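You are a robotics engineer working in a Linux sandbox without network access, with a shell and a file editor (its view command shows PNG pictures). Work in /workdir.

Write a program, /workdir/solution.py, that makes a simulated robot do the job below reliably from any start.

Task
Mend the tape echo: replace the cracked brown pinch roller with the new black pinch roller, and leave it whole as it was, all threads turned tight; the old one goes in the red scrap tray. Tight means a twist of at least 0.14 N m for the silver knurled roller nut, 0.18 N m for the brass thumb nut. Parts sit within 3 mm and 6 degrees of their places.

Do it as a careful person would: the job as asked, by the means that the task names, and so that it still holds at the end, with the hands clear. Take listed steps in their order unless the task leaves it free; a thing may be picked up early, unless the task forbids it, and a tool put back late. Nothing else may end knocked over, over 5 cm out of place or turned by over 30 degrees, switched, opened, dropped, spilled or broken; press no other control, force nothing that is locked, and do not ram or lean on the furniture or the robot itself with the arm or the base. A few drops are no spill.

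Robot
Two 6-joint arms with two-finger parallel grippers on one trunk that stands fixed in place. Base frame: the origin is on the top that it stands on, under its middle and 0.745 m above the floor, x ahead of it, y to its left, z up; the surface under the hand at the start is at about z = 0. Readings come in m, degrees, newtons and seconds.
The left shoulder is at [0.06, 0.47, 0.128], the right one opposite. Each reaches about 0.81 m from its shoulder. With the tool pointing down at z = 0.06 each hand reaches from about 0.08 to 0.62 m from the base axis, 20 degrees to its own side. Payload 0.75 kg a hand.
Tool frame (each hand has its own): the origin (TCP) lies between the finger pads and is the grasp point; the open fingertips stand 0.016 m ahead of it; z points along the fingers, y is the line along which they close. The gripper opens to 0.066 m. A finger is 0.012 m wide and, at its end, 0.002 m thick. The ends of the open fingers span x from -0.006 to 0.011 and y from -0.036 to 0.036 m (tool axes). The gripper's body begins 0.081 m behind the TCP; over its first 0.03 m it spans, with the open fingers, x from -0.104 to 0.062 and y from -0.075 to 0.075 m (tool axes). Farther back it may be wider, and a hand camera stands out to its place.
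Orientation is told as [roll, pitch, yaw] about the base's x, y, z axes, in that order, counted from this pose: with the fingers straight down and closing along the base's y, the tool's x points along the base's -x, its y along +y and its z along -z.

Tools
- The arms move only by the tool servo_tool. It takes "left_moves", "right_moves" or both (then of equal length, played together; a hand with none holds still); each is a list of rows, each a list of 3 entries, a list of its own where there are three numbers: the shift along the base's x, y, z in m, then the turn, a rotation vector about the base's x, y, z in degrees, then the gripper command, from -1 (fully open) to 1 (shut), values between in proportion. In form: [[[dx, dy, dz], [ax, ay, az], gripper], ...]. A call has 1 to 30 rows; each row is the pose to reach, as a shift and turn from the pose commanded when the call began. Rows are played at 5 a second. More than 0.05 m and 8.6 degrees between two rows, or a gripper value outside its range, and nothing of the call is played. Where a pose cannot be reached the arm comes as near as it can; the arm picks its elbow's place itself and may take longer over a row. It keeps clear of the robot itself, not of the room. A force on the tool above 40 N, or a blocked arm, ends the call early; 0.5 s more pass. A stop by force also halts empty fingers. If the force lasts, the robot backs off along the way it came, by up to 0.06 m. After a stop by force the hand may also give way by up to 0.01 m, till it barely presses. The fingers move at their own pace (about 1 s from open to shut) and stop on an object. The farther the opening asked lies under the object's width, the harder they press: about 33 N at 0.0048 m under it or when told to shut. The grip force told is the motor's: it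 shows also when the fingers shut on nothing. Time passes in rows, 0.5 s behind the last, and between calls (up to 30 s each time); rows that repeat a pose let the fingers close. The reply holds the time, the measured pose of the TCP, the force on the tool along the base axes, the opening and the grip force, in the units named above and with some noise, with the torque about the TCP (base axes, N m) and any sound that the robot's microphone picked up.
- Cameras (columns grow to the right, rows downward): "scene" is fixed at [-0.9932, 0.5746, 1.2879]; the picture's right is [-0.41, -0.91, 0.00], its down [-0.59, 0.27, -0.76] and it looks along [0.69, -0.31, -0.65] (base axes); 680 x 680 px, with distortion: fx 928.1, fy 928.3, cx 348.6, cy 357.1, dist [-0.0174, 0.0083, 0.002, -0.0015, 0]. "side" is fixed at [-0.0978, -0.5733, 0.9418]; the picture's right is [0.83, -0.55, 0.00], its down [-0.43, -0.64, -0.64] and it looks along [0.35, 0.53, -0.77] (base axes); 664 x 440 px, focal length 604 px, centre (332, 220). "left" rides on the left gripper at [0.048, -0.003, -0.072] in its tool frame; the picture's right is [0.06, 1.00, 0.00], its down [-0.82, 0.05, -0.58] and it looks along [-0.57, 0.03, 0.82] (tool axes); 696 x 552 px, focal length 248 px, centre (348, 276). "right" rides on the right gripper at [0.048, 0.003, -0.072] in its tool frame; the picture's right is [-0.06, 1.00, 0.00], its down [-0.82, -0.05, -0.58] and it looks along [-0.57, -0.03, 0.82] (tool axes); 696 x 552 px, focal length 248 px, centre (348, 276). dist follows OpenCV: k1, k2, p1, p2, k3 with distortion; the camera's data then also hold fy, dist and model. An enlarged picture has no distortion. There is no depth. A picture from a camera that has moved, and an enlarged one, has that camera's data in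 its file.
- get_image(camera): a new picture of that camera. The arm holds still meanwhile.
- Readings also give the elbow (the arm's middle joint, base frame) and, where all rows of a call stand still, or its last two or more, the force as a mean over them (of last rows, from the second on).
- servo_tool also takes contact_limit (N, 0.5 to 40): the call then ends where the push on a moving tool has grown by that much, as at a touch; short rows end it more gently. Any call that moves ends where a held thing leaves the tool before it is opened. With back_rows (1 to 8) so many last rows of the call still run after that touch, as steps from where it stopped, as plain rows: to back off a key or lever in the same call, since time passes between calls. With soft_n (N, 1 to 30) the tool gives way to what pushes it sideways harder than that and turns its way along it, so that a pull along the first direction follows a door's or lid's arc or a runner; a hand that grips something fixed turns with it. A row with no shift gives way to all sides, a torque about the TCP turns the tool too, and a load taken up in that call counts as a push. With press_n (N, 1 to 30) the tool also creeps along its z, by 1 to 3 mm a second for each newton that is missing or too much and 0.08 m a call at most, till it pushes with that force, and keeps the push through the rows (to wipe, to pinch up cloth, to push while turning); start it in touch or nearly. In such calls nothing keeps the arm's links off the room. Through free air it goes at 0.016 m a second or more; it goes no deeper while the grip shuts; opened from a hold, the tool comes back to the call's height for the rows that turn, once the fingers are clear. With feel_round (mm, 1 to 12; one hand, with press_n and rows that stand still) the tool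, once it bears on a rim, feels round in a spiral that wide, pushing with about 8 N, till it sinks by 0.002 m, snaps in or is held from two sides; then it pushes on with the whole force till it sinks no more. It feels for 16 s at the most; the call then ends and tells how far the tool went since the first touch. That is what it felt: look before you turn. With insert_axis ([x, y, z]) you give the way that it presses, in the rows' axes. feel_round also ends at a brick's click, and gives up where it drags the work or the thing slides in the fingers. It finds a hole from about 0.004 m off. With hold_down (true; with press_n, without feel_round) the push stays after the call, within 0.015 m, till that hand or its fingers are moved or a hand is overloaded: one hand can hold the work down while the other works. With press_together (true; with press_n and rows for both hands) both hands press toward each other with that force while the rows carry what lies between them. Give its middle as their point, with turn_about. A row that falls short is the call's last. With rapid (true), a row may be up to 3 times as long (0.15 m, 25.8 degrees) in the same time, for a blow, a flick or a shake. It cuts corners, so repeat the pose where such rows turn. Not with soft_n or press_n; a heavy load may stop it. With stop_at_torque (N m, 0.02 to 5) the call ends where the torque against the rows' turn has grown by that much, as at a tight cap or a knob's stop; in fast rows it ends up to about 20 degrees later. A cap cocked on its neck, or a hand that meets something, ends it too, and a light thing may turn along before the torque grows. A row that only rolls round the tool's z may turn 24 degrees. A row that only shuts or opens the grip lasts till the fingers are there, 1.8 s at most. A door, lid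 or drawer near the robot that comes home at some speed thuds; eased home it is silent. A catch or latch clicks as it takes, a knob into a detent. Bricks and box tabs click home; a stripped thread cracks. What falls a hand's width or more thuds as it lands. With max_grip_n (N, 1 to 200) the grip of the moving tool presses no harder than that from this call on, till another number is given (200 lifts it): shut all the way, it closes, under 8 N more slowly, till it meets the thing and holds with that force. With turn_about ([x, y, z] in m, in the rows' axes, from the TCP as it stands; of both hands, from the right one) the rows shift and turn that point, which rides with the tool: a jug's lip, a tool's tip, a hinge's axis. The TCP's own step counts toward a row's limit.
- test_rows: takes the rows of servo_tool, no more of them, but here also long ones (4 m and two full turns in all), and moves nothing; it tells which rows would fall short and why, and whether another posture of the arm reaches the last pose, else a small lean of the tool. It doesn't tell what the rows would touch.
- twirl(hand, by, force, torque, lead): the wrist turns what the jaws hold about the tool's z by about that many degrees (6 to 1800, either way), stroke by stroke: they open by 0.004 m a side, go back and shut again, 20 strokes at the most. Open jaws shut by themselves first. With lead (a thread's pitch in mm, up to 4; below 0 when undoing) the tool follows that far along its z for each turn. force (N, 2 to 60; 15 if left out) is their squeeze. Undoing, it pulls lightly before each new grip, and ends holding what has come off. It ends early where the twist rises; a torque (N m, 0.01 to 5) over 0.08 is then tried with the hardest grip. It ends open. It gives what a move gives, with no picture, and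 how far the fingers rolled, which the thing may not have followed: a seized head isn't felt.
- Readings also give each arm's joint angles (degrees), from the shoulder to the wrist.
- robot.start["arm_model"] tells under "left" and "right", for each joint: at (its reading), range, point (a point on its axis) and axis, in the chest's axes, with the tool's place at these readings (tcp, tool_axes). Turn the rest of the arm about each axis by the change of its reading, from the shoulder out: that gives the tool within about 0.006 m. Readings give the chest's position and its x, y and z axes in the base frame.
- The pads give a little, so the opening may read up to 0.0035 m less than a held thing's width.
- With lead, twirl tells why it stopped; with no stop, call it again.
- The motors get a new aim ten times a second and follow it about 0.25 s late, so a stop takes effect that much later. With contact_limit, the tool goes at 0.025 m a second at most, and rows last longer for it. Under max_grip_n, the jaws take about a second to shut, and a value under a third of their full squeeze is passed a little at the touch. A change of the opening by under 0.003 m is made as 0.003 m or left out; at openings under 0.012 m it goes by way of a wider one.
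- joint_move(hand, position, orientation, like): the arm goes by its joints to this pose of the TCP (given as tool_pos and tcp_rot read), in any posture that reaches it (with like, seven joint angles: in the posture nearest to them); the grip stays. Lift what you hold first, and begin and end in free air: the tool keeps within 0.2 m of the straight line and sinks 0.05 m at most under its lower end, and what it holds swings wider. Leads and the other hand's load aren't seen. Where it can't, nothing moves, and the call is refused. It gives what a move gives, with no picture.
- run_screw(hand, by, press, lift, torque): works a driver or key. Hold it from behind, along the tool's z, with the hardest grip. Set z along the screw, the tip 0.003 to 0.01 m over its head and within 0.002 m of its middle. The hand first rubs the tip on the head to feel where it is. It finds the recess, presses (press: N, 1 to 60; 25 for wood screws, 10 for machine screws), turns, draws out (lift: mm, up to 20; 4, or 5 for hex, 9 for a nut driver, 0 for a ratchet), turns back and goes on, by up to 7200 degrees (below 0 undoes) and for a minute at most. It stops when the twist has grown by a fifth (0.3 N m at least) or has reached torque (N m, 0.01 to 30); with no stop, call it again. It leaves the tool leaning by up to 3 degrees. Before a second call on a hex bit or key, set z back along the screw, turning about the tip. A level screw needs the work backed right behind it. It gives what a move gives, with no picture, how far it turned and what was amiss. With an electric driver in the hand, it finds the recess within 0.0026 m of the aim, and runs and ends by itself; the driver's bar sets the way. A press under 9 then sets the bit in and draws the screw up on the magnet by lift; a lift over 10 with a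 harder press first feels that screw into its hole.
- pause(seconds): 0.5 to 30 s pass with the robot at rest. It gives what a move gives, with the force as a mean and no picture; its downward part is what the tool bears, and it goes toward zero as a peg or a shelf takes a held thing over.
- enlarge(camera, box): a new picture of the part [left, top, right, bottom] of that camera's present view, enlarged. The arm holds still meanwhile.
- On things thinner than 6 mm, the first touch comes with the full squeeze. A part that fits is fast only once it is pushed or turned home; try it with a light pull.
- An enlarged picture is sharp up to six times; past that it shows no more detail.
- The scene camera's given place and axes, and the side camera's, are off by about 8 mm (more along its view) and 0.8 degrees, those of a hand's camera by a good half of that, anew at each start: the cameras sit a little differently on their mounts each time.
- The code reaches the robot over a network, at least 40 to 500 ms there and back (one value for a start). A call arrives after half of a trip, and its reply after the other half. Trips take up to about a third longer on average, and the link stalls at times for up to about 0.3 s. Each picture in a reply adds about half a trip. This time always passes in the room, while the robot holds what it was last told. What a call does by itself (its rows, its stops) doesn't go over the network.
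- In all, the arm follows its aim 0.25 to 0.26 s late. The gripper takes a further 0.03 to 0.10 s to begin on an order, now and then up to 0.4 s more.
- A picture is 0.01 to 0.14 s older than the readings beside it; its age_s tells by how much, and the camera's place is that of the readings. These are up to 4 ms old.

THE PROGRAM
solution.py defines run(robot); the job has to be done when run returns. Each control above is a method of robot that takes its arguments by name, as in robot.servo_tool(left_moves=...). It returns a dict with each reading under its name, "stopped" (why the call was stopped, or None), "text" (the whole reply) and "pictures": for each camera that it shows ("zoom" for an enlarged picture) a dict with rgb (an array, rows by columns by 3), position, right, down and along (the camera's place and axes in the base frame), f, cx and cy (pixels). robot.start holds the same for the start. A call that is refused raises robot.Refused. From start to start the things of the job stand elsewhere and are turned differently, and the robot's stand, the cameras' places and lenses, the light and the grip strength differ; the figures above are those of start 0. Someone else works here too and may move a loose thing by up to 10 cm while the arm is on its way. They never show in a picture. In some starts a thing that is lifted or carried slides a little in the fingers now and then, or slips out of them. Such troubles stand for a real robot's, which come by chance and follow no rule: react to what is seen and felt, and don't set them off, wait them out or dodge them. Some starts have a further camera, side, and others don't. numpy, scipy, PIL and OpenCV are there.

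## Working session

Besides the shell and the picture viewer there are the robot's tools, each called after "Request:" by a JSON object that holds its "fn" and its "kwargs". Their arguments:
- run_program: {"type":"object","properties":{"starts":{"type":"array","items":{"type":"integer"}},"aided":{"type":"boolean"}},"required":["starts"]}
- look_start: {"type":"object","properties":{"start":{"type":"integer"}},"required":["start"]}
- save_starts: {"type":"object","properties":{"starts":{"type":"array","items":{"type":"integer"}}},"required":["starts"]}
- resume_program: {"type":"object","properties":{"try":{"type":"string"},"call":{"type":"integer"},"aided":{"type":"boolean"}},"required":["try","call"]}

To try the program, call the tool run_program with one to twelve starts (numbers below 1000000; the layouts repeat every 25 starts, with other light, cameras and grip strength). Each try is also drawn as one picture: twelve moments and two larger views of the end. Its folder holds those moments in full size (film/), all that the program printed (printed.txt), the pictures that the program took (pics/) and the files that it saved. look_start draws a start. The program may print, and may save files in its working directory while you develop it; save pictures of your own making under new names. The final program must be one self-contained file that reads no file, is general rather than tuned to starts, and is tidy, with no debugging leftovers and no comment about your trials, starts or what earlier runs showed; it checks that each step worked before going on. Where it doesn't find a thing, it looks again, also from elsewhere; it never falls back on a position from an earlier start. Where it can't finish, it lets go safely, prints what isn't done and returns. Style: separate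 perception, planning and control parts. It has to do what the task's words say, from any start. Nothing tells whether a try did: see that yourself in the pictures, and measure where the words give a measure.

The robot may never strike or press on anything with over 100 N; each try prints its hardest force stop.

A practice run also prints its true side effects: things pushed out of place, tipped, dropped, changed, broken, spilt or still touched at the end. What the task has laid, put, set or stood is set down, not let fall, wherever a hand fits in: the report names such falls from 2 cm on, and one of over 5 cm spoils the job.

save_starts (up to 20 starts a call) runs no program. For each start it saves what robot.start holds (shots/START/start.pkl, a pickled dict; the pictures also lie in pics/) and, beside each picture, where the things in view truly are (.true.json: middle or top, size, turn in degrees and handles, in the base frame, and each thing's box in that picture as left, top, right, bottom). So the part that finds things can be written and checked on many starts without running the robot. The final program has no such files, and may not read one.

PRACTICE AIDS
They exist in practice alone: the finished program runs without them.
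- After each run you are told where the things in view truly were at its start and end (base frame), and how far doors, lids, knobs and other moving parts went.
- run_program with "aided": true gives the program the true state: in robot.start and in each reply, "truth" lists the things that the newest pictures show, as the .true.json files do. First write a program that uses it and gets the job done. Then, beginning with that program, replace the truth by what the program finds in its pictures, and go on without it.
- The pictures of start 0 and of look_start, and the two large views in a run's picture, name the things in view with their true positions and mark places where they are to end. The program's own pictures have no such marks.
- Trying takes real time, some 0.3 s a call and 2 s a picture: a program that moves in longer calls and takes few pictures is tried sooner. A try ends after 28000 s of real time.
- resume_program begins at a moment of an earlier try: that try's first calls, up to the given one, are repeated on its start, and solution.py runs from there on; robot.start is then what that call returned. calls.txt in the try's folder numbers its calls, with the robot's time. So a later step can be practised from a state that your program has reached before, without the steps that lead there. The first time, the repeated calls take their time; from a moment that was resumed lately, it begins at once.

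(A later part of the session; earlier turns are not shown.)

```bash
cd /workdir && cat src/g_work.py
```

```text
# ======================================================================
# Control: what one hand can do, checking by sight and by feel
# ======================================================================

# Places in the base frame from which a hand surveys its side of the table, and where it rests.
LOOKOUTS = {"right": ((0.24, -0.17), (0.36, -0.40), (0.30, -0.58), (0.35, -0.17), (0.16, -0.20), (0.26, -0.04),
                      (0.44, -0.45), (0.40, -0.66)),
            "left": ((0.28, 0.22), (0.30, 0.08), (0.38, 0.30), (0.20, 0.14), (0.32, 0.45), (0.42, 0.16))}
RESTS = {"right": (0.30, -0.45, 0.30), "left": (0.28, 0.42, 0.30)}
LOOKOUT_HEIGHT, LOOKOUT_PITCH = 0.29, 0.25

# Places over the deck, and rolls of the wrist, at which the right arm's joints are gauged.
GAUGING_VIEWS = (((-0.01, -0.05, 0.22), 50), ((-0.02, 0.01, 0.20), 150),
                 ((0.0, -0.07, 0.19), -50), ((-0.01, -0.02, 0.19), -150))

# How far aside from where its pins are seen a part is tried on them, in rounds of five tries.
PROBES = [np.vstack([np.zeros((2, 3)), ring((0, 0, 0), aside, 3)[:, :3]])
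          for aside in (0.0013, -0.0013, 0.0025, -0.0025)]

STROKE = 165.0             # the wrist rolls between plus and minus so many degrees
TWIST_MARGIN = 0.09        # N m for the friction and the noise in the wrist's reading


class Worker:
    """A hand and its camera at work on the bench."""

    def __init__(self, robot, side, bench):
        self.hand, self.bench = Hand(robot, side), bench
        self.shunned = []      # tool poses at which taking a part has failed
        self.sure = False      # whether the newest picture fixed the hand at the deck
        self.fixed_at = np.inf  # the joints' angles when that was last so
        self.astray = False    # whether the deck has to be searched for anew

    # ---- moving about

    def rise_to(self, height):
        hand = self.hand
        if hand.position[2] < height - 0.002:
            hand.move(hand.eased(at_height(hand.pose, height)), speed=0.012 if hand.load else 0.025)

    def travel(self, goal):
        """Goes up, over and down to a pose in free air."""
        hand = self.hand
        height = passing_height(hand, goal, self.bench)
        self.rise_to(height)
        if hand.adrift:
            hand.anchor()
            self.rise_to(height)
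        over = [hand.eased(at_height(goal, height))] if goal[2, 3] < height else []
        hand.move(*over, goal, speed=0.028 if hand.load else 0.035)
        if hand.miss(goal) > 0.015:
            hand.adrift = True
            raise Setback("the arm fell short")

    def lookout(self, place):
        return self.hand.eased(self.hand.frame @ down_pose((*place, LOOKOUT_HEIGHT), 0, LOOKOUT_PITCH))

    def views_of(self, point, height):
        views = [plan_view(self.hand, np.array(point, float), height, side) for side in (0, 1.6, -1.6)]
        return [view for view in views if view is not None]

    def rest(self):
        self.travel(self.hand.frame @ down_pose(RESTS[self.hand.side], 0))

    def back_off(self):
        """Gets clear of whatever the hand was at, keeping hold of a load."""
        self.hand.adrift = True
        if self.hand.load:
            self.hand.move(self.hand.eased(raised(self.hand.pose, 0.02)), speed=0.012)
        else:
            self.let_go()

    # ---- seeing

    def find_mount(self):
        """Finds how the camera sits on the hand, from where it sees the open fingers."""
        hand, fits = self.hand, []
        hand.anchor()
        for place in LOOKOUTS[hand.side][:3]:
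            hand.move(self.lookout(place))
            fits.append(find_fingers(hand.look(masked=False), hand.told_mount))
            if fits[-1].share > 0.88:
                break
        fit = max(fits, key=lambda fit: fit.share)
        if fit.share < 0.7:
            raise Setback("the fingers are not in sight")
        hand.mount = inv(fit.pose)

    def _adopt(self, fit):
        """Takes the hand's pose from a fit of the deck."""
        fit.picture.camera = inv(fit.pose)
        self.hand.frame = fit.picture.camera @ inv(self.hand.modelled @ self.hand.mount)
        self.fixed_at = self.hand.joints

    def _adopt_landmark(self, seen, true):
        """Corrects the hand's place by a point that was seen aside from where it is."""
        self.hand.frame = pose(true - seen) @ self.hand.frame

    def see_deck(self, picture):
        """Fixes the hand at the deck. While the joints hardly turn, the readings tell its lean well."""
        lean = 0.005 if abs(self.hand.joints - self.fixed_at).max() < 0.15 else 0.012
        for spread, blurs, share in (([0.002] * 3 + [lean] * 3, FINE, 0.62), ([0.01] * 3 + [0.05] * 3, COARSE, 0.75)):
            fit = fit_in(picture, self.bench.deck_model, np.eye(4), spread, self.hand.position, blurs)
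            if fit.share > share and fit.matched > 25 and fit.doubt < 0.0028:
                self._adopt(fit)
                return True
        return False

    def search_deck(self, views):
        hand = self.hand
        for view in views:
            hand.move(hand.eased(at_height(hand.pose, max(hand.position[2], 0.26))), view)
            picture = hand.look()
            fit = find_deck(picture, self.bench, carry(hand.frame, grid((0.08, 0.55), (-0.5, 0.3), 0.012)))
            if fit:
                self._adopt(fit)
                self.astray = False
                return
        raise Setback("the tape echo is not in sight")

    def insist_on_deck(self):
        if not self.sure:
            self.astray = True
            raise Setback("the tape echo is not where it was")

    def calibrate(self, views):
        """Finds the joints' offsets from how the deck looks from here and from some more views."""
        hand, sightings, mount = self.hand, [], self.hand.mount
        deck = inv(hand.frame)

        def misses(x):
            level = flat_pose((deck[0, 3] + x[6], deck[1, 3] + x[7], 0), yaw_of(deck) + x[8])
            off = [twist(hand.arm.forward(joints + x[:6])[0], level @ camera @ inv(pose((*x[9:], 0)) @ mount))
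                   for joints, camera in sightings]
            return np.r_[(off / np.repeat([0.001, 0.008], 3)).ravel(),
                         x / [0.02, 0.015, 0.02, 0.05, 0.05, 0.04, 0.04, 0.04, 0.1, 0.001, 0.0005]]

        for view in [None] + views:
            if view is not None:
                hand.move(hand.eased(view))
            picture = hand.look()
            if self.see_deck(picture):
                sightings.append((hand.joints, picture.camera))
                found = least_squares(misses, np.zeros(11), loss="soft_l1").x
                hand.offsets, hand.mount = found[:6], pose((*found[9:], 0)) @ mount
                hand.frame = picture.camera @ inv(hand.modelled @ hand.mount)
        if len(sightings) < 2:
            raise Setback("the tape echo could not be measured")

    def see_load(self, picture):
        """Measures how the load sits in the fingers.

        One picture tells its depth only roughly, so that is taken as known unless it has shifted.
        """
        hand, part = self.hand, self.hand.load
        guess = hand.pose @ hand.held
        fit = fit_part(picture, part, guess, 0.002, 0.0001, 0.03, share=0.5)
        steady = fit and abs(guess[:3, :3] @ fit.state[:3] @ hand.pose[:3, 0]) < 0.0012
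        offers = [(fit, 0.12)] if steady else []
        if not steady or fit.share < 0.85:
            offers += [(fit_part(picture, part, guess, 0.002, 0.003, 0.05), 0.03),
                       (fit_part(picture, part, guess, 0.006, 0.005, 0.25, COARSE[2:]), 0)]
        offers = [(fit.share + bonus, fit.place) for fit, bonus in offers if fit and norm(fit.state[:2]) < 0.012]
        if offers:
            hand.held = inv(hand.pose) @ max(offers, key=lambda offer: offer[0])[1]
        if isinstance(part, Disc) and self.holds_square:
            top = carry(hand.held, (0, 0, part.height))
            hand.held = pose(top, FINGERS_DOWN) @ pose((0, 0, -part.height))
        picture.cover(carry(hand.pose @ hand.held, part.hull()))

    @property
    def holds_square(self):
        return lean_of(self.hand.held) < np.radians(5)

    def observe(self, by_deck=True):
        """Takes a picture and corrects by it the load's place in the fingers and the hand's place at the deck."""
        picture = self.hand.look()
        if self.hand.load:
            self.see_load(picture)
        if by_deck:
            self.sure = DECK_BODY.gaps(self.hand.position)[0] < 0.06 and self.see_deck(picture)
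        return picture

    def _note(self, part, place):
        part.pose = evened_out(part, place, self.bench, carry(self.hand.pose, self.hand.mount[:3, 3]))

    def see(self, part):
        """Looks whether a part is about where it is thought to be, and notes where it is."""
        picture = self.observe()
        if part.on_pins:
            self.insist_on_deck()
        fit = (fit_part(picture, part, part.pose, 0.003, 0.001 if self.sure else 0.004, 0.05)
               or fit_part(picture, part, part.pose, 0.012, 0.005, 0.2, COARSE[2:]))
        if fit:
            self._note(part, fit.place)
        else:
            self.astray |= not self.sure and part.position[2] > DECK_TOP / 2
            part.forget()
        return bool(fit)

    def spot(self, part, picture, around):
        """Searches the newest picture for a part, checking each likely place in an enlarged picture."""
        fits = []
        for guess in likely_poses(picture, part, self.bench, around, 0.3):
            times = min(6, 42 * norm(guess[:3, 3] - picture.camera[:3, 3]) / picture.f / part.extent.max())
            close = self.hand.enlarge(picture, guess[:3, 3], times) if times > 1.3 else picture
            fits += telling_fits(close, part, guess)
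            if fits and isinstance(part, Disc):
                break
        if fits:
            self._note(part, max(fits, key=lambda fit: fit.share).place)
        return bool(fits)

    def survey(self, part, count):
        """Maps the bare table from the first lookouts, and finds a part on it."""
        for place in LOOKOUTS[self.hand.side][:count]:
            self.travel(self.lookout(place))
            picture = self.hand.look()
            self.bench.table.add(picture)
            if part.pose is None:
                self.spot(part, picture, self.hand.position)

    def search(self, part):
        """Looks for a part from above where it last was, and then from all over this side of the table."""
        views = [self.lookout(place) for place in LOOKOUTS[self.hand.side]]
        if part.last_pose is not None:
            last = part.last_pose[:3, 3]
            views = self.views_of(last * [1, 1, 0], 0.3) + sorted(views, key=lambda view: norm(view[:3, 3] - last))
        if not self.hand.load:
            self.hand.open_to(FULL_OPENING)
        for view in views:
            self.travel(view)
            if self.spot(part, self.observe(), view[:3, 3]):
                return True
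        return False

    # ---- taking and leaving

    def can_take(self, part):
        return plan_grip(self.hand, part, part.pose, self.bench) is not None

    def reach_for(self, part, roll=0.0):
        """Brings the open fingers around a part."""
        hand = self.hand
        hand.open_to(part.width + SPARE)
        for _ in range(4):
            expected = part.pose
            plan = plan_grip(hand, part, expected, self.bench, self.shunned, roll)
            if not plan:
                part.forget()
                raise Setback(f"the {hand.side} hand has no way to take the {part.name}")
            grip = inv(expected) @ plan[0]
            self.travel(hand.eased(backed(plan[0], 0.05)))
            self._confirm(part)
            near = norm(twist(part.pose, expected) * np.repeat([1, 0.06], 3)) < 0.012
            if near and best_tool(hand, [(part.pose @ grip, 0)], part, part.pose, self.bench):
                break
        else:
            raise Setback(f"the {part.name} is hard to get at")
        hand.settle(backed(part.pose @ grip, part.grip_depth + 0.006), 0.001)
        goal = self._centre_over(part, grip)
        self.shunned.append(goal)
        if hand.advance(goal[:3, 3] - hand.position, 0.008) > 0.004:
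            raise Setback(f"the fingers met something at the {part.name}")
        hand.settle(goal, 0.0006, 3)

    def _centre_over(self, part, grip):
        """Centres the fingers just over a grip on a part, and gives that grip's pose.

        The joints' backlash may swallow a big correction, so that is checked by another look.
        """
        for _ in range(4):
            self._confirm(part)
            over = backed(part.pose @ grip, part.grip_depth + 0.005)
            correction = self.hand.miss(over)
            self.hand.settle(over, 0.0007)
            if correction < 0.003:
                break
        return part.pose @ grip

    def _confirm(self, part):
        if not self.see(part):
            raise Setback(f"the {part.name} is not where it was")

    def close_on(self, part, force):
        self.hand.grip(0, force)
        if abs(self.hand.opening - part.width) > 0.003:
            raise Setback(f"the fingers did not close on the {part.name}")
        self.shunned.clear()

    def take(self, part):
        if isinstance(part, Nut) and part.on_pins:
            self.unscrew(part)
        else:
            self.reach_for(part)
            self.close_on(part, part.SQUEEZE)
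            self.hand.take_up(part)

    def _tool_over(self, place, height, roll):
        """The pose of the tool that holds the load so high above a pose."""
        plan = plan_put(self.hand, place, self.bench, roll)
        if not plan:
            raise Setback(f"the {self.hand.side} hand has no way to put the {self.hand.load.name} there")
        return raised(plan[0], height)

    def line_up(self, place, hover, tolerance, roll=0.0, by_deck=True):
        """Brings the load to just above a pose, and corrects that by sight."""
        hand = self.hand
        self.travel(hand.eased(self._tool_over(place, hover + 0.005, roll)))
        for last in (False, False, False, False, True):
            self.observe(by_deck)
            goal = place @ inv(hand.held)
            if isinstance(hand.load, Disc):
                goal = place @ flat_pose((0, 0, 0), yaw_of(hand.pose) - yaw_of(goal)) @ inv(hand.held)
            goal = raised(goal, hover)
            if last or hand.miss(goal) < 1.5 * tolerance:
                break
            hand.settle(goal, tolerance)
            if norm(hand.error(goal)[:3]) > 0.006:
                raise self._obstacle_at(place)

    def _obstacle_at(self, place):
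        """Notes that the load cannot be laid at a place, and gives that as a setback."""
        self.bench.table.strike(carry(place, self.hand.load.hull()))
        return Setback(f"something is in the way of the {self.hand.load.name}")

    def lower_to(self, height, step=0.005):
        """Lowers the load till it is at a height or is held up; gives how far above that height it is."""
        above = (self.hand.pose @ self.hand.held)[2, 3] - height
        return self.hand.advance((0, 0, -above), step, 0.001) if above > 0 else above

    def let_go(self):
        """Leaves the load, if there is one, and draws the fingers back."""
        hand = self.hand
        if hand.load:
            hand.unload()
        if hand.command > 0.99:
            hand.grip(hand.opening + SPARE)
        hand.move(hand.eased(backed(hand.pose, 0.05)), speed=0.015)

    def put(self, place):
        """Sets the load down on a level surface and looks that it stays there."""
        part = self.hand.load
        self.line_up(place, 0.012, 0.0015)
        if self.lower_to(place[2, 3] - (0.0005 if self.sure else 0.008), 0.004) > 0.018:
            raise self._obstacle_at(place)
        self.let_go()
        self.see(part)

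    def lay_aside(self):
        """Lays down the load, if there is one, where it is not in the way."""
        if self.hand.load:
            place = plan_rest(self.hand, self.hand.load, self.bench)
            if place is None:
                raise Setback(f"there is no room to lay the {self.hand.load.name} aside")
            self.put(place)

    def probes(self, roll=0.0):
        """Lowers the load at its pins again and again, each time a little elsewhere; yields when it sinks in."""
        part = self.hand.load
        for asides in PROBES:
            sighted = isinstance(part, Nut) and self.sight_pin(part, roll)
            for aside in asides:
                self.line_up(pose(aside) @ part.home, part.perch - part.home[2, 3] + 0.0025, 0.0003, roll, not sighted)
                self.insist_on_deck()
                if isinstance(part, Nut) and not self.holds_square:
                    raise Setback(f"the {part.name} has tipped in the fingers")
                if self.lower_to(part.perch - 0.005, 0.003) < 0.0032:
                    yield
        raise Setback(f"the {part.name} does not go on")

    def slip_on(self, height):
        """Lowers the load onto its pins till it is at a height."""
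        for _ in self.probes():
            if self.lower_to(height, 0.007) < 0.002:
                return

    def clip_on(self, part):
        """Presses the load onto its clips till it is heard to snap home, or else withstands a light pull."""
        self.hand.sounds.clear()
        self.slip_on(part.home[2, 3] + 0.0012)
        if not self.hand.press_till("snap") and self.comes_away():
            raise Setback(f"the {part.name} did not snap home")

    def install(self, part):
        """Puts a part in its own place, makes it fast and looks that it sits there."""
        if isinstance(part, Nut):
            if self.hand.load:
                self.start_thread(part)
            else:
                self.reach_for(part)
            self.screw_down(part)
        elif isinstance(part, Disc):
            self.slip_on(part.home[2, 3] + 0.002)
        elif isinstance(part, Lid):
            self.slip_on(part.home[2, 3])
        else:
            self.clip_on(part)
        self.let_go()
        if not (self.see(part) and part.at_home):
            raise Setback(f"the {part.name} is not in its place")
        if isinstance(part, Lid):
            part.pose = find_play(self.hand.look(), self.bench, self.hand.position)

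    # ---- threads

    def sight_pin(self, nut, roll):
        """Looks past the held nut at its pin, from nearly where it will be lowered; gives whether that was seen."""
        self.travel(self.hand.eased(self._tool_over(nut.home, 0.024, roll) @ pose((-0.02, 0, 0))))
        tip = find_pin(self.observe(), nut)
        if self.sure and tip is not None:
            self._adopt_landmark(tip, at_height(nut.home, nut.pin_top)[:3, 3])
        return self.sure and tip is not None

    def regrip(self, nut, to):
        """Opens the fingers, rolls the wrist back and centres the hand on a nut again."""
        hand = self.hand
        hand.open_to(nut.width + 0.009)
        hand.roll(to, wait=1)
        fit = fit_part(hand.look(), nut, nut.pose, 0.003, 0.003, 0.02, share=0.68)
        if fit:
            self._adopt_landmark(fit.place[:3, 3], nut.position)
        hand.settle(down_pose(nut.position + [0, 0, GRIP_HEIGHT], yaw_of(hand.pose)), 0.0007, 3)

    def stroke(self, to, **options):
        """Rolls the wrist to an angle, following the thread; gives the turns made and whether the twist rose."""
        hand = self.hand
        before = hand.joints[5]
        stop = hand.roll(to, lift=Nut.PITCH * (before - np.radians(to)) / (2 * np.pi), **options)
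        return abs(hand.joints[5] - before) / (2 * np.pi), bool(stop)

    def comes_away(self, pull=0.004):
        """Pulls lightly at what the fingers grip, for as long as it yields, and goes back if it is fast."""
        hand, gripping = self.hand, self.hand.pose
        for more in (0, 0.001, 0.002, 0.003):
            before = hand.position[2]
            hand.nudge(raised(hand.pose, pull + more), learn=False)
            if hand.position[2] > gripping[2, 3] + 0.003:
                return True
            if more and hand.position[2] < before + 0.00025:
                break
        hand.move(gripping, learn=False)
        return False

    def unscrew(self, nut):
        """Turns a nut off its thread, and ends holding it."""
        hand = self.hand
        self.reach_for(nut, np.radians(STROKE - 15))
        turns = nut.turns
        for _ in range(14):
            self.close_on(nut, 30 if turns < 1 else 20)
            turns += self.stroke(-STROKE)[0]
            nut.pose = nut.undone_by(turns)
            held = inv(hand.pose) @ nut.pose
            spare = turns - nut.TURNS - 0.4
            if spare > 0 and self.comes_away(min(0.004 + 0.0015 * spare, 0.009)):
                nut.pose = hand.pose @ held
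                hand.take_up(nut)
                return
            self.regrip(nut, STROKE)
        raise Setback(f"the {nut.name} does not come off")

    def start_thread(self, nut):
        """Sets the held nut on its pin and turns it till it stays there."""
        hand = self.hand
        for _ in self.probes(np.radians(15 - STROKE)):
            hand.bear_down(0.004)
            made, _ = self.stroke(STROKE, may_stop=True, stop_at_torque=0.1)
            if not self.comes_away():
                hand.unload().pose = nut.undone_by(nut.TURNS - made)
                return

    def screw_down(self, nut):
        """Runs a nut down its thread and turns it tight; takes it off again if it binds."""
        turns = nut.turns
        for _ in range(12):
            nut.pose = nut.undone_by(turns)
            self.regrip(nut, -STROKE)
            self.close_on(nut, 20)
            if turns > nut.TURNS - 2:
                self.hand.bear_down(0.003)
            made, stiff = self.stroke(STROKE, rate=23.5 if turns > 2 else 12, may_stop=True, stop_at_torque=0.1)
            turns -= made
            if stiff and turns < 2.4 and self.tighten(nut):
                nut.pose = nut.home
                return
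        self.let_go()
        self.unscrew(nut)
        raise Setback(f"the {nut.name} does not get tight")

    def tighten(self, nut):
        """Turns on in small steps till the wrist reads the twist asked, and its own friction on top."""
        hand, wanted, twists = self.hand, nut.tight + TWIST_MARGIN, [0.0] * 3
        hand.grip(0, 33)
        while len(twists) < 30 and np.degrees(hand.joints[5]) < STROKE + 3:
            hand.roll(np.degrees(hand.joints[5] + hand.lead[5]) + (1.2 if twists[-1] < wanted + 0.04 else 0))
            twists.append(hand.torque)
            if np.mean(twists[-3:]) >= wanted:
                print(f"The {nut.name} is tight: the wrist reads {np.mean(twists[-3:]):.2f} N m.")
                return True
        return False
```

```bash
cd /workdir && cat src/c_models.py src/d_find.py
```

```text
# ======================================================================
# Perception: the shapes of the gripper, the deck and the parts
#
# Poses are given in the deck's frame, which lies on the table under the
# middle of the lid, with x pointing away from the knobs.
# ======================================================================

FINGERTIP = 0.016
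FULL_OPENING = 0.066
DECK = (-0.109, 0.061, -0.135, 0.135)
DECK_TOP = 0.070
STUDS, STUD_TOP = ((0.0, 0.076), (0.0, -0.076)), 0.1375
SPINDLE, SPINDLE_TOP = (0.0, -0.024), 0.107
CLIPS, CLIP_TOP = ((0.0, 0.046), (0.0, -0.046)), 0.077
KNOBS = ((-0.082, -0.005), (-0.082, 0.045), (-0.082, 0.095))


def finger_edges(eye):
    """The silhouette of the open fingers as their hand's camera sees it, in the tool's frame."""
    one = np.vstack([line((0.0091, 0.00015, 0.0159), (-0.0007, 0.00015, 0.0159), 0.0011, 0.002),
                     line((-0.0007, 0.00015, 0.0159), (-0.0136, 0.0037, -0.020), 0.0018, 0.002),
                     line((0.0091, 0.0024, 0.0159), (0.0148, 0.0141, -0.012), 0.0015, 0.002)])
    one[:, 1] += FULL_OPENING / 2
    return np.vstack([one, one * [1, -1, 1, 1, -1, 1]])


def pin_edges(eye):
    """The flat tip of a stud or of the spindle."""
    return ring((0, 0, 0), 0.002, 20)


BLADE_TIP = np.array([(0.0091, 0, 0.016), (0.0091, 0.0024, 0.016), (-0.0007, 0, 0.016), (-0.0007, 0.0024, 0.016)])
BLADE_ROOT = np.array([(0.0195, 0.001, -0.035), (0.0195, 0.024, -0.035),
                       (-0.0215, 0.0045, -0.042), (-0.0215, 0.03, -0.042)])


def finger_hulls(opening):
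    """Convex bodies in the tool's frame that hide what the fingers and their carriages hide."""
    carriage = np.array([(x, y, z) for x, z in ((0.022, -0.036), (0.024, -0.056), (-0.06, -0.05), (-0.06, -0.075))
                         for y in (0.002, 0.12)])
    return [(body + [0, opening / 2, 0]) * [1, side, 1]
            for body in (np.vstack([BLADE_TIP, BLADE_ROOT]), carriage) for side in (1, -1)]


def gripper_points(opening):
    """Points on those sides of the gripper that could meet something, in the tool's frame."""
    finger = np.vstack([np.linspace(BLADE_TIP, BLADE_ROOT, 12).reshape(-1, 3),
                        grid((-0.025, 0.022), (0.005, 0.04), 0.012, -0.045)]) + [0, opening / 2, 0]
    return np.vstack([finger, finger * [1, -1, 1], grid((0.04, 0.068), (-0.024, 0.024), 0.012, -0.058),
                      outline(-0.104, 0.062, -0.075, 0.075, -0.081, 0.02, 0)[:, :3]])


WRIST = np.vstack([ring((0, 0, z), 0.045, 12)[:, :3] for z in (-0.14, -0.2)])


class Solid:
    """An upright prism with rounded corners that stands on the origin of its pose."""

    def __init__(self, place, half, height, radius=0.0):
        self.pose, self.half, self.height, self.radius = place, np.array(half, float), height, radius

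    @property
    def position(self):
        return self.pose[:3, 3]

    @property
    def extent(self):
        return self.half + self.radius

    @property
    def top(self):
        return carry(self.pose, self.hull())[:, 2].max()

    def hull(self):
        """Points around its foot and its top, in its own frame."""
        rim = outline(-self.half[0], self.half[0], -self.half[1], self.half[1], 0, 0.008, 0)[:, :3] \
            if self.half.any() else ring((0, 0, 0), self.radius, 16)[:, :3]
        return np.vstack([rim, rim + [0, 0, self.height]])

    def gaps(self, points):
        """How far points lie beside it, and how far above or below it."""
        local = carry(inv(self.pose), points)
        return (np.linalg.norm(np.maximum(abs(local[..., :2]) - self.half, 0), axis=-1) - self.radius,
                abs(local[..., 2] - self.height / 2) - self.height / 2)

    def hides(self, points, eye):
        """Which points have it between them and the eye."""
        points, eye = carry(inv(self.pose), points), carry(inv(self.pose), eye)
        ray = np.where(abs(eye - points) < 1e-9, 1e-9, eye - points)
        a = (np.r_[0.0005 - self.extent, 0] - points) / ray
        b = (np.r_[self.extent, self.height] - 0.0005 - points) / ray
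        enter, leave = np.minimum(a, b).max(1), np.maximum(a, b).min(1)
        return (enter < leave) & (leave > 0.004) & (enter < 1)


def column(place, radius, height):
    return Solid(pose((*place, 0)), (0, 0), height, radius)


def block(place, half, height, radius=0.0):
    return Solid(pose((*place, 0)), half, height, radius)


def clearance(points, solids):
    """For each set of points, its least distance from the solids."""
    return np.min([np.maximum(*solid.gaps(points)) for solid in solids], axis=(0, -1))


def rectangle(half_x, half_y, z, step=0.004):
    return outline(-half_x, half_x, -half_y, half_y, z, step)


# The mast and the arms' bases in the base frame, with the room that the robot keeps around them.
ROBOT_BODY = ([column((0, 0), 0.06, 0.11), column((0, 0), 0.047, 0.7)]
              + [block((0.06, y), (0.054, 0.039), 0.078, 0.056) for y in (-0.47, 0.47)]
              + [column((0.06, y), 0.05, 0.3) for y in (-0.47, 0.47)])

DECK_BODY = block((np.mean(DECK[:2]), 0), (np.ptp(DECK[:2]) / 2, DECK[3]), DECK_TOP)
DECK_FITTINGS = ([column(stud, 0.003, STUD_TOP) for stud in STUDS] + [column(knob, 0.012, 0.088) for knob in KNOBS]
                 + [column(SPINDLE, 0.003, SPINDLE_TOP), block((0, 0.018), (0.005, 0.025), 0.091)]
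                 + [block(clip, (0.021, 0.002), CLIP_TOP) for clip in CLIPS])
DECK_RIM = outline(*DECK, DECK_TOP - 0.003)
DECK_PLATE = np.vstack([rectangle(0.0524, 0.0954, DECK_TOP), rectangle(0.0272, 0.053, DECK_TOP)])
DECK_WELL = rectangle(0.0242, 0.0502, DECK_TOP)


class Part(Solid):
    """A thing to be found. Its pose is where it was last seen, home is where it belongs.

    Its mouth is the point at which its pins enter it, and pin_top is how high those stand.
    """

    SQUEEZE = 32
    ASIDE = 0.005          # seen no farther from its home, it can only be on its pins
    TELLING_SHARE = 0.68   # so many of its edges tell it from other things

    def __init__(self, name, home, pin_top, half, height, radius=0.0):
        super().__init__(None if home is None else pose(home), half, height, radius)
        self.name, self.home, self.pin_top = name, self.pose, pin_top
        self.mouth = np.zeros(3)
        self.last_pose = None

    def forget(self):
        """It is no longer where it was seen."""
        if self.pose is not None:
            self.last_pose, self.pose = self.pose, None

    @property
    def on_pins(self):
        return self.home is not None and self.pose is not None and norm((self.pose - self.home)[:2, 3]) < self.ASIDE

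    @property
    def at_home(self):
        return self.on_pins and abs(self.pose - self.home)[2, 3] < 0.003 and lean_of(self.pose) < np.radians(3)

    @property
    def lost_at_pins(self):
        return not (self.home is None or self.last_pose is None) and norm((self.last_pose - self.home)[:2, 3]) < 0.06

    @property
    def perch(self):
        """Its height when it rests on the tips of its pins."""
        return self.pin_top - self.mouth[2]

    def solids(self):
        return [self]

    def has_colour(self, colour):
        return True


class Disc(Part):
    """A nut, the spacer or a roller. Its frame lies in the middle of its lower face."""

    BORE, SQUEEZE = 0.00325, 25

    def __init__(self, name, home, pin_top, radius, height, hub=None, bevel=0.0):
        super().__init__(name, home, pin_top, (0, 0), height, radius)
        self.width, self.grip_depth = 2 * radius - 0.0017, height - 0.002
        self.face = np.vstack([ring((0, 0, height - bevel), radius, 48)]
                              + [ring((0, 0, height), r, 20) for r in (self.BORE, hub) if r])
        self.foot = ring((0, 0, bevel), radius, 48)

    def model(self, eye):
        sight = eye - self.foot[:, :3]
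        facing = (self.foot[:, :2] / self.radius * sight[:, :2]).sum(1) > 0.15 * np.linalg.norm(sight, axis=1)
        return np.vstack([self.face, self.foot[facing]])

    def rests(self):
        """The ways it may lie: flat, or leaning on something."""
        return [np.eye(4)] + [pose((0, 0, 0.003), turn([0.55 * np.cos(a), 0.55 * np.sin(a), 0]))
                              for a in np.radians(np.arange(0, 360, 45))]


class Nut(Disc):
    """A disc with a thread. tight is the twist that it needs."""

    BORE, PITCH, TURNS, SQUEEZE = 0.0035, 0.001, 6.4, 32

    def __init__(self, name, home, pin_top, radius, tight):
        super().__init__(name, home, pin_top, radius, 0.011)
        self.tight = tight

    @property
    def on_thread(self):
        return self.on_pins and self.position[2] < self.perch - 0.003

    @property
    def turns(self):
        """How many turns it is from its seat."""
        return (self.pose - self.home)[2, 3] / self.PITCH

    def undone_by(self, turns):
        """Its pose on the thread so many turns from its seat."""
        return raised(self.home, self.PITCH * np.clip(turns, 0, self.TURNS))


class Box(Part):
    """A part with square corners. Its frame lies in the middle of its lower side."""

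    TELLING_SHARE = 0.8

    def __init__(self, name, home, pin_top, half, height):
        super().__init__(name, home, pin_top, half, height)
        self.width, self.grip_depth = 2 * half[0] - 0.001, 0.02
        self.face = rectangle(*half, height)
        self.foot = rectangle(*half, 0)
        self.outward = np.cross(self.foot[:, 3:], [0, 0, 1.0])

    def model(self, eye):
        sight = eye - self.foot[:, :3]
        facing = (self.outward * sight).sum(1) > 0.08 * np.linalg.norm(sight, axis=1)
        return np.vstack([self.face, self.foot[facing]])

    def rests(self):
        return [flat_pose((0, 0, 0), yaw) for yaw in np.radians(np.arange(-90, 90, 10))]


class Lid(Box):
    """A box with a handle on top and two holes for the studs."""

    HANDLE, HANDLE_HEIGHT = (0.0065, 0.028), 0.022

    def __init__(self, name, home, pin_top, half, height):
        super().__init__(name, home, pin_top, half, height)
        self.width, self.grip_depth = 2 * self.HANDLE[1], 0.02
        self.mouth = np.array([0, 0, height - 0.005])
        self.face = np.vstack([self.face] + [ring((*stud, height), 0.004, 10) for stud in STUDS])
        self.handle = Solid(pose((0, 0, height)), self.HANDLE, self.HANDLE_HEIGHT)

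    def model(self, eye):
        edges = super().model(eye)
        return edges[~self.handle.hides(edges[:, :3], eye)]

    def solids(self):
        return [self, Solid(self.pose @ self.handle.pose, self.HANDLE, self.HANDLE_HEIGHT)]


class Tray(Box):
    """A red box that is open at the top. The inner edge of its rim is the one that shows best."""

    FLOOR, WALL, TELLING_SHARE = 0.004, 0.0025, 0.68

    def __init__(self, name, half, height):
        super().__init__(name, None, None, half, height)
        self.face = rectangle(*(self.half - self.WALL), height)

    def solids(self):
        x, y = self.half - 0.002
        walls = [((side * x, 0), (0.002, y)) for side in (1, -1)] + [((0, side * y), (x, 0.002)) for side in (1, -1)]
        return [Solid(self.pose @ pose((*place, 0)), half, self.height) for place, half in walls]

    def holds(self, part):
        return self.gaps(part.position)[0] <= 0 and part.position[2] < self.height

    def has_colour(self, colour):
        red, green, blue = colour
        return red > 1.3 * green and red - green > 2.5 * (green - blue)


class Leaflet(Box):
    """A card that stands on the table and leans back along its x axis. It is only to be kept clear of."""

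    LEAN, STEPS = 0.134, 6

    def __init__(self, name, half, height):
        super().__init__(name, None, None, half, height)

    def solids(self):
        """Steps that enclose it, with a margin."""
        shifts = np.arange(self.STEPS) / self.STEPS * self.LEAN / 2
        return [Solid(self.pose @ pose((shift, 0, 0)), self.half + [-shift, 0.015], self.height * (k + 1) / self.STEPS,
                      0.004) for k, shift in enumerate(shifts)]


class Bench:
    """The deck and the parts, as they were last seen."""

    def __init__(self):
        self.thumb_nuts = [Nut(f"{side} brass thumb nut", (*stud, 0.125), STUD_TOP, 0.01385, tight=0.18)
                           for side, stud in zip(("left", "right"), STUDS)]
        self.lid = Lid("lid", (0, 0, DECK_TOP), STUD_TOP, (0.05, 0.0932), 0.055)
        self.cover = Box("head cover", (0, 0, DECK_TOP), CLIP_TOP, (0.024, 0.05), 0.046)
        self.roller_nut = Nut("silver roller nut", (*SPINDLE, 0.098), SPINDLE_TOP, 0.0123, tight=0.14)
        self.spacer = Disc("spacer", (*SPINDLE, 0.088), SPINDLE_TOP, 0.0109, 0.010)
        self.old_roller, self.new_roller = [
            Disc(f"{age} roller", (*SPINDLE, 0.074), SPINDLE_TOP, 0.016, 0.014, hub=0.0075, bevel=0.0013)
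            for age in ("old", "new")]
        self.new_roller.pose = None
        self.tray = Tray("scrap tray", (0.05, 0.06), 0.03)
        self.leaflet = Leaflet("leaflet", (0.0965, 0.21), 0.265)
        self.parts = [*self.thumb_nuts, self.lid, self.cover, self.roller_nut, self.spacer,
                      self.old_roller, self.new_roller, self.tray, self.leaflet]
        self.table = TableMap()

    def solids(self, without=None):
        standing = [part for part in self.parts if part.pose is not None and part is not without]
        return [DECK_BODY] + DECK_FITTINGS + [solid for part in standing for solid in part.solids()]

    def supposing(self, part, place):
        """The bench as it would be with a part laid at a place."""
        bench, laid = copy(self), copy(part)
        laid.pose = place
        bench.parts = [laid if other is part else other for other in self.parts]
        return bench

    def follow_deck(self, shift):
        """Carries what lies on the table over into the frame of a deck that has been moved."""
        for thing in self.parts + [self.table]:
            if thing.pose is not None and thing.pose[2, 3] < DECK_TOP / 2:
                thing.pose = shift @ thing.pose

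    def support(self, places, without=None):
        """The height of the broad surface under each place."""
        height = np.zeros(len(places))
        for solid in self.solids(without):
            if solid.extent.min() > 0.02:
                height = np.where(solid.gaps(places)[0] <= 0, np.maximum(height, solid.top), height)
        return height

    def deck_model(self, eye, bare=False):
        """The edges that an eye can see of the deck and, unless it is taken bare, of what is fastened on it."""
        if bare:
            middle = []
        elif self.lid.at_home:
            middle = [carry_edges(self.lid.pose, rectangle(*self.lid.half, z)) for z in (0, self.lid.height)]
        elif self.cover.at_home:
            middle = [rectangle(*self.cover.half, DECK_TOP + self.cover.height)]
        else:
            middle = [DECK_WELL]
        edges = np.vstack([DECK_RIM, DECK_PLATE, *middle])
        for part in self.parts:
            if part.pose is not None:
                for solid in part.solids():
                    edges = edges[~solid.hides(edges[:, :3], eye)]
        return edges

# ======================================================================
# Perception: finding things
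# ======================================================================

COARSE = (10, 8, 8, 6, 6, 4, 4, 3, 3, 2, 2, 1.4, 1)
FINE = (3, 3, 2, 2, 1.4, 1)

# A box that is seen so near its own pose can only be sitting on its pins.
SEATED = np.array([0.004, 0.004, 0.0015, 0.05, 0.05, 0.05])


def sweep(picture, model, rests, places, blur, count, is_round=False):
    """Tries a model in every way of lying at every place, and gives the likeliest poses.

    A round thing has edges in all directions, so edges that all run one way count against it.
    """
    eye = picture.camera[:3, 3]
    steep = np.linalg.norm((eye - places)[:, :2], axis=1) < 1.1 * (eye - places)[:, 2]
    places = places[steep & (abs(picture.project(places) - picture.centre) < picture.centre).all(1)]
    field = picture.edge_field(blur)
    merits = np.zeros((len(rests), len(places)))
    tiles = np.floor(places[:, :2] / 0.08) @ [1, 100]
    for tile in np.unique(tiles):
        some = places[tiles == tile]
        for k, rest in enumerate(rests):
            edges = model(carry(inv(rest), eye - some.mean(0)))[::3]
            pixels = picture.project(some[:, None] + carry(rest, edges[:, :3]))
            along = picture.project(some[:, None] + carry(rest, edges[:, :3] + 0.001 * edges[:, 3:])) - pixels
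            along = along @ [1, 1j]
            across = -(along / (abs(along) + 1e-9)) ** 2
            agreement = (picture.sample(field, pixels) @ [1, -1j] * across).real.clip(0)
            merits[k, tiles == tile] = agreement.mean(1) - is_round * abs((agreement * across).mean(1))
    merit, found = merits.max(0), []
    while len(found) < count and (merit > 0).any():
        k = merit.argmax()
        found.append(pose(places[k]) @ rests[merits[:, k].argmax()])
        merit[np.linalg.norm(places - places[k], axis=1) < 0.022] = 0
    return found


def fit_in(picture, model, guess, spread, pivot, blurs):
    """Fits a model near a guessed pose."""
    return Fit(picture, model, inv(picture.camera) @ guess, spread, pivot).search(blurs).refine()


def find_fingers(picture, mount):
    """Fits the open fingers in a picture of their own camera, which sits about at a pose on the hand."""
    spread = [0.005, 0.004, 0.006, 0.006, 0.006, 0.006]
    return Fit(picture, finger_edges, inv(mount), spread, mount[:3, 3]).search(COARSE[1:]).refine()


def find_deck(picture, bench, places):
    """Searches a whole picture for the deck."""
    rests = [flat_pose((0, 0, -DECK_TOP), yaw) for yaw in np.radians(np.arange(-180, 180, 10))]
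    fits = [fit_in(picture, bench.deck_model, guess, [0.01, 0.01, 0.008, 0.05, 0.05, 0.08], (0, 0, 0.1), COARSE)
            for guess in sweep(picture, bench.deck_model, rests, places + [0, 0, DECK_TOP], 5, 6)]
    fits = [fit for fit in fits if fit.share > 0.82 and fit.matched > 170]
    return max(fits, key=lambda fit: fit.matched * fit.share ** 2, default=None)


def fit_part(picture, part, guess, shift, height, lean, blurs=FINE, share=0.6):
    """Fits a part near a guessed pose, and gives None unless most of its edges are there."""
    spin = 1e-4 if isinstance(part, Disc) else max(lean, 10 * shift)
    if isinstance(part, Tray):
        guess, height, lean = at_height(guess, 0), 0.0015, 0.02
    fit = fit_in(picture, part.model, guess, [shift, shift, height, lean, lean, spin], (0, 0, part.height), blurs)
    if lean_of(fit.place) > np.radians(60):
        share = 0.85
    found = fit.share > share and fit.matched > 30 and abs(fit.state[2]) < 0.003 + 4 * height
    return fit if found and part.has_colour(picture.colour_at(carry(fit.place, part.face[:, :3] * 0.7))) else None


def evened_out(part, place, bench, eye):
    """A pose at which a part was seen, corrected where it plainly lies flat, on its pins or on a broad surface."""
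    flat = levelled(place @ pose((0, 0, part.height))) @ pose((0, 0, -part.height))
    if isinstance(part, Tray):
        return at_height(flat, 0)
    if isinstance(part, Box) and (abs(twist(place, part.home)) < SEATED).all():
        return part.home
    lies_flat = lean_of(place) < np.radians(7 if isinstance(part, Disc) else 2)
    place = flat if lies_flat else place
    on_pins = norm((place - part.home)[:2, 3]) < part.ASIDE
    support = part.home[2, 3] if on_pins else bench.support(place[None, :3, 3], part)[0]
    sunk = support - carry(place, part.hull())[:, 2].min()
    if support > 0 and lies_flat and abs(sunk) < (0.003 if isinstance(part, Disc) else 0.0012):
        return at_height(place, support)
    if support > 0 and isinstance(part, Disc) and not on_pins and 0 < sunk < 0.012 and lean_of(place) < np.radians(15):
        sight = eye - carry(place, (0, 0, part.height))
        return pose(sight * sunk / sight[2]) @ place
    return place


def find_play(picture, bench, pivot):
    """The pose of the lid, which sits on its studs with some play, as seen against the bare deck."""
    deck = fit_in(picture, partial(bench.deck_model, bare=True), np.eye(4), [0.002] * 3 + [0.012] * 3, pivot, FINE)
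    if deck.share > 0.62:
        picture.camera = inv(deck.pose)
    lid = fit_in(picture, bench.lid.model, bench.lid.home, [0.002, 0.002, 1e-4, 1e-4, 1e-4, 0.02], (0, 0, 0), FINE)
    found = lid.share > 0.6 and norm(lid.state[:2]) < 0.003
    return at_height(levelled(lid.place), DECK_TOP) if found else bench.lid.home


def find_pin(picture, part):
    """Where the tip of a part's pin is seen, or None."""
    guess = at_height(part.home, part.pin_top)
    fit = fit_in(picture, pin_edges, guess, [0.0012, 0.0012] + [1e-4] * 4, (0, 0, 0), (1.4, 1.4, 1, 1, 0.7, 0.7))
    return fit.place[:3, 3] if fit.matched >= 17 and norm(fit.state[:2]) < 0.004 else None


def likely_poses(picture, part, bench, around, reach):
    """Where in a picture a part might lie: on its pins if it was lost over them, or within reach of a point."""
    step = 0.004 if isinstance(part, Disc) else 0.008
    places = around * [1, 1, 0] + grid((-reach, reach), (-reach, reach), step)
    places[:, 2] = np.maximum(bench.support(places, part), 0.004)
    for other in bench.solids(part):
        if other.radius > 0.01:
            beside = (other.gaps(places)[0] > 0.008) | (places[:, 2] > other.top)
            places = places[beside & ~other.hides(places + [0, 0, part.height], picture.camera[:3, 3])]
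    blur = np.clip(0.4 * step * picture.f / (picture.camera[2, 3] - 0.03), 1.2, 5)
    guesses = sweep(picture, part.model, part.rests(), places, blur, 4, isinstance(part, Disc))
    if not part.lost_at_pins:
        return guesses
    if isinstance(part, Box):
        near = at_height(part.home, part.perch)[:3, 3] + grid((-0.03, 0.03), (-0.03, 0.03), step / 2)
        guesses += sweep(picture, part.model, part.rests(), near, blur, 3)
    return [part.home, at_height(part.home, part.perch)] + guesses


def telling_fits(picture, part, guess):
    """The fits near a guessed pose, level or leaning, that can hardly be anything but the part."""
    fits = [fit_part(picture, part, guess, 0.006, 0.006, 0.2, COARSE, part.TELLING_SHARE)]
    if isinstance(part, Box):
        fits.append(fit_part(picture, part, guess, 0.004, 0.003, 0.05, COARSE[4:], part.TELLING_SHARE))
    return [fit for fit in fits
            if fit and fit.doubt < 0.0025 and (isinstance(part, Box) or abs(fit.place - guess)[2, 3] < 0.012)]


class TableMap:
    """How far each place on the table lies from anything that is not bare table."""

    CELL, REACH = 0.004, 0.8

    def __init__(self):
        side = round(2 * self.REACH / self.CELL) + 1
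        self.pose, self.room = np.eye(4), np.zeros((side, side))

    def add(self, picture):
        span = (-self.REACH, self.REACH)
        bare = self._bare(picture, carry(self.pose, grid(span, span, self.CELL))).reshape(self.room.shape)
        self._measure(bare | (self.room > 0))

    def strike(self, points):
        """Notes that the table is not bare at some places."""
        self.room[self._cells(points)] = 0
        self._measure(self.room > 0)

    def _measure(self, bare):
        self.room = cv2.distanceTransform(bare.astype(np.uint8), cv2.DIST_L2, 5) * self.CELL

    @staticmethod
    def _bare(picture, places):
        """Bare table is the widest warm and bright patch that has no edges but those of its grain."""
        shade = cv2.GaussianBlur(np.log(picture.image + 20), (0, 0), 1.0)
        slope = np.sqrt((cv2.Sobel(shade, -1, 1, 0) ** 2 + cv2.Sobel(shade, -1, 0, 1) ** 2).mean(2)) / 8
        red, green, blue = picture.image.transpose(2, 0, 1)
        warm = (red > 0.35 * np.percentile(red[picture.clear > 0], 85)) & (red > 0.9 * green) & (red > 1.1 * blue)
        smooth = cv2.erode(((slope < 0.016) & warm) * picture.clear, np.ones((3, 3)))
        labels, stats = cv2.connectedComponentsWithStats(smooth, connectivity=4)[1:3]
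        areas = np.r_[0, stats[1:, cv2.CC_STAT_AREA]]
        patch = (areas[labels] > max(0.4 * areas.max(), 1)).astype(np.uint8)
        patch = cv2.morphologyEx(patch, cv2.MORPH_CLOSE, np.ones((13, 13))) * (slope < 0.04) * picture.clear
        sight = places - picture.camera[:3, 3]
        steep = np.linalg.norm(sight[:, :2], axis=1) < -1.5 * sight[:, 2]
        return steep & picture.shows(picture.project(places), patch)

    def _cells(self, points):
        cells = (carry(inv(self.pose), points)[..., :2] + self.REACH) / self.CELL
        index = np.round(cells).astype(int).clip(0, len(self.room) - 1)
        return index[..., 0], index[..., 1]

    def room_at(self, points):
        return self.room[self._cells(points)]


def find_leaflet(bench, frame):
    """The pose at which the leaflet, facing the robot, best fills a gap in the bare table; or None."""
    x, y = bench.leaflet.half
    inside = np.vstack([rectangle(x - 0.003, y - 0.003, 0, 0.02)[:, :3], grid((-x / 2, x / 2), (0.03 - y, y), 0.05)])
    around = outline(-x - 0.014, x, -y - 0.014, y + 0.014, 0, 0.02)[:, :3]
    around = around[around[:, 0] < x / 2]
    places, best, found = carry(frame, grid((0.35, 0.7), (-0.6, 0.6), 0.006)) * [1, 1, 0], 0.25, None
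    for yaw in yaw_of(frame) + np.radians(np.arange(-36, 37, 1.5)):
        under, beside = [places[:, None] + points @ turn([0, 0, yaw]).T for points in (inside, around)]
        taken = (bench.table.room_at(under) > 0) | (DECK_BODY.gaps(under)[0] <= 0)
        merit = (bench.table.room_at(beside) > 0).mean(1) - 4 * taken.mean(1)
        if merit.max() > best:
            best, found = merit.max(), flat_pose(places[merit.argmax()], yaw)
    return found
```

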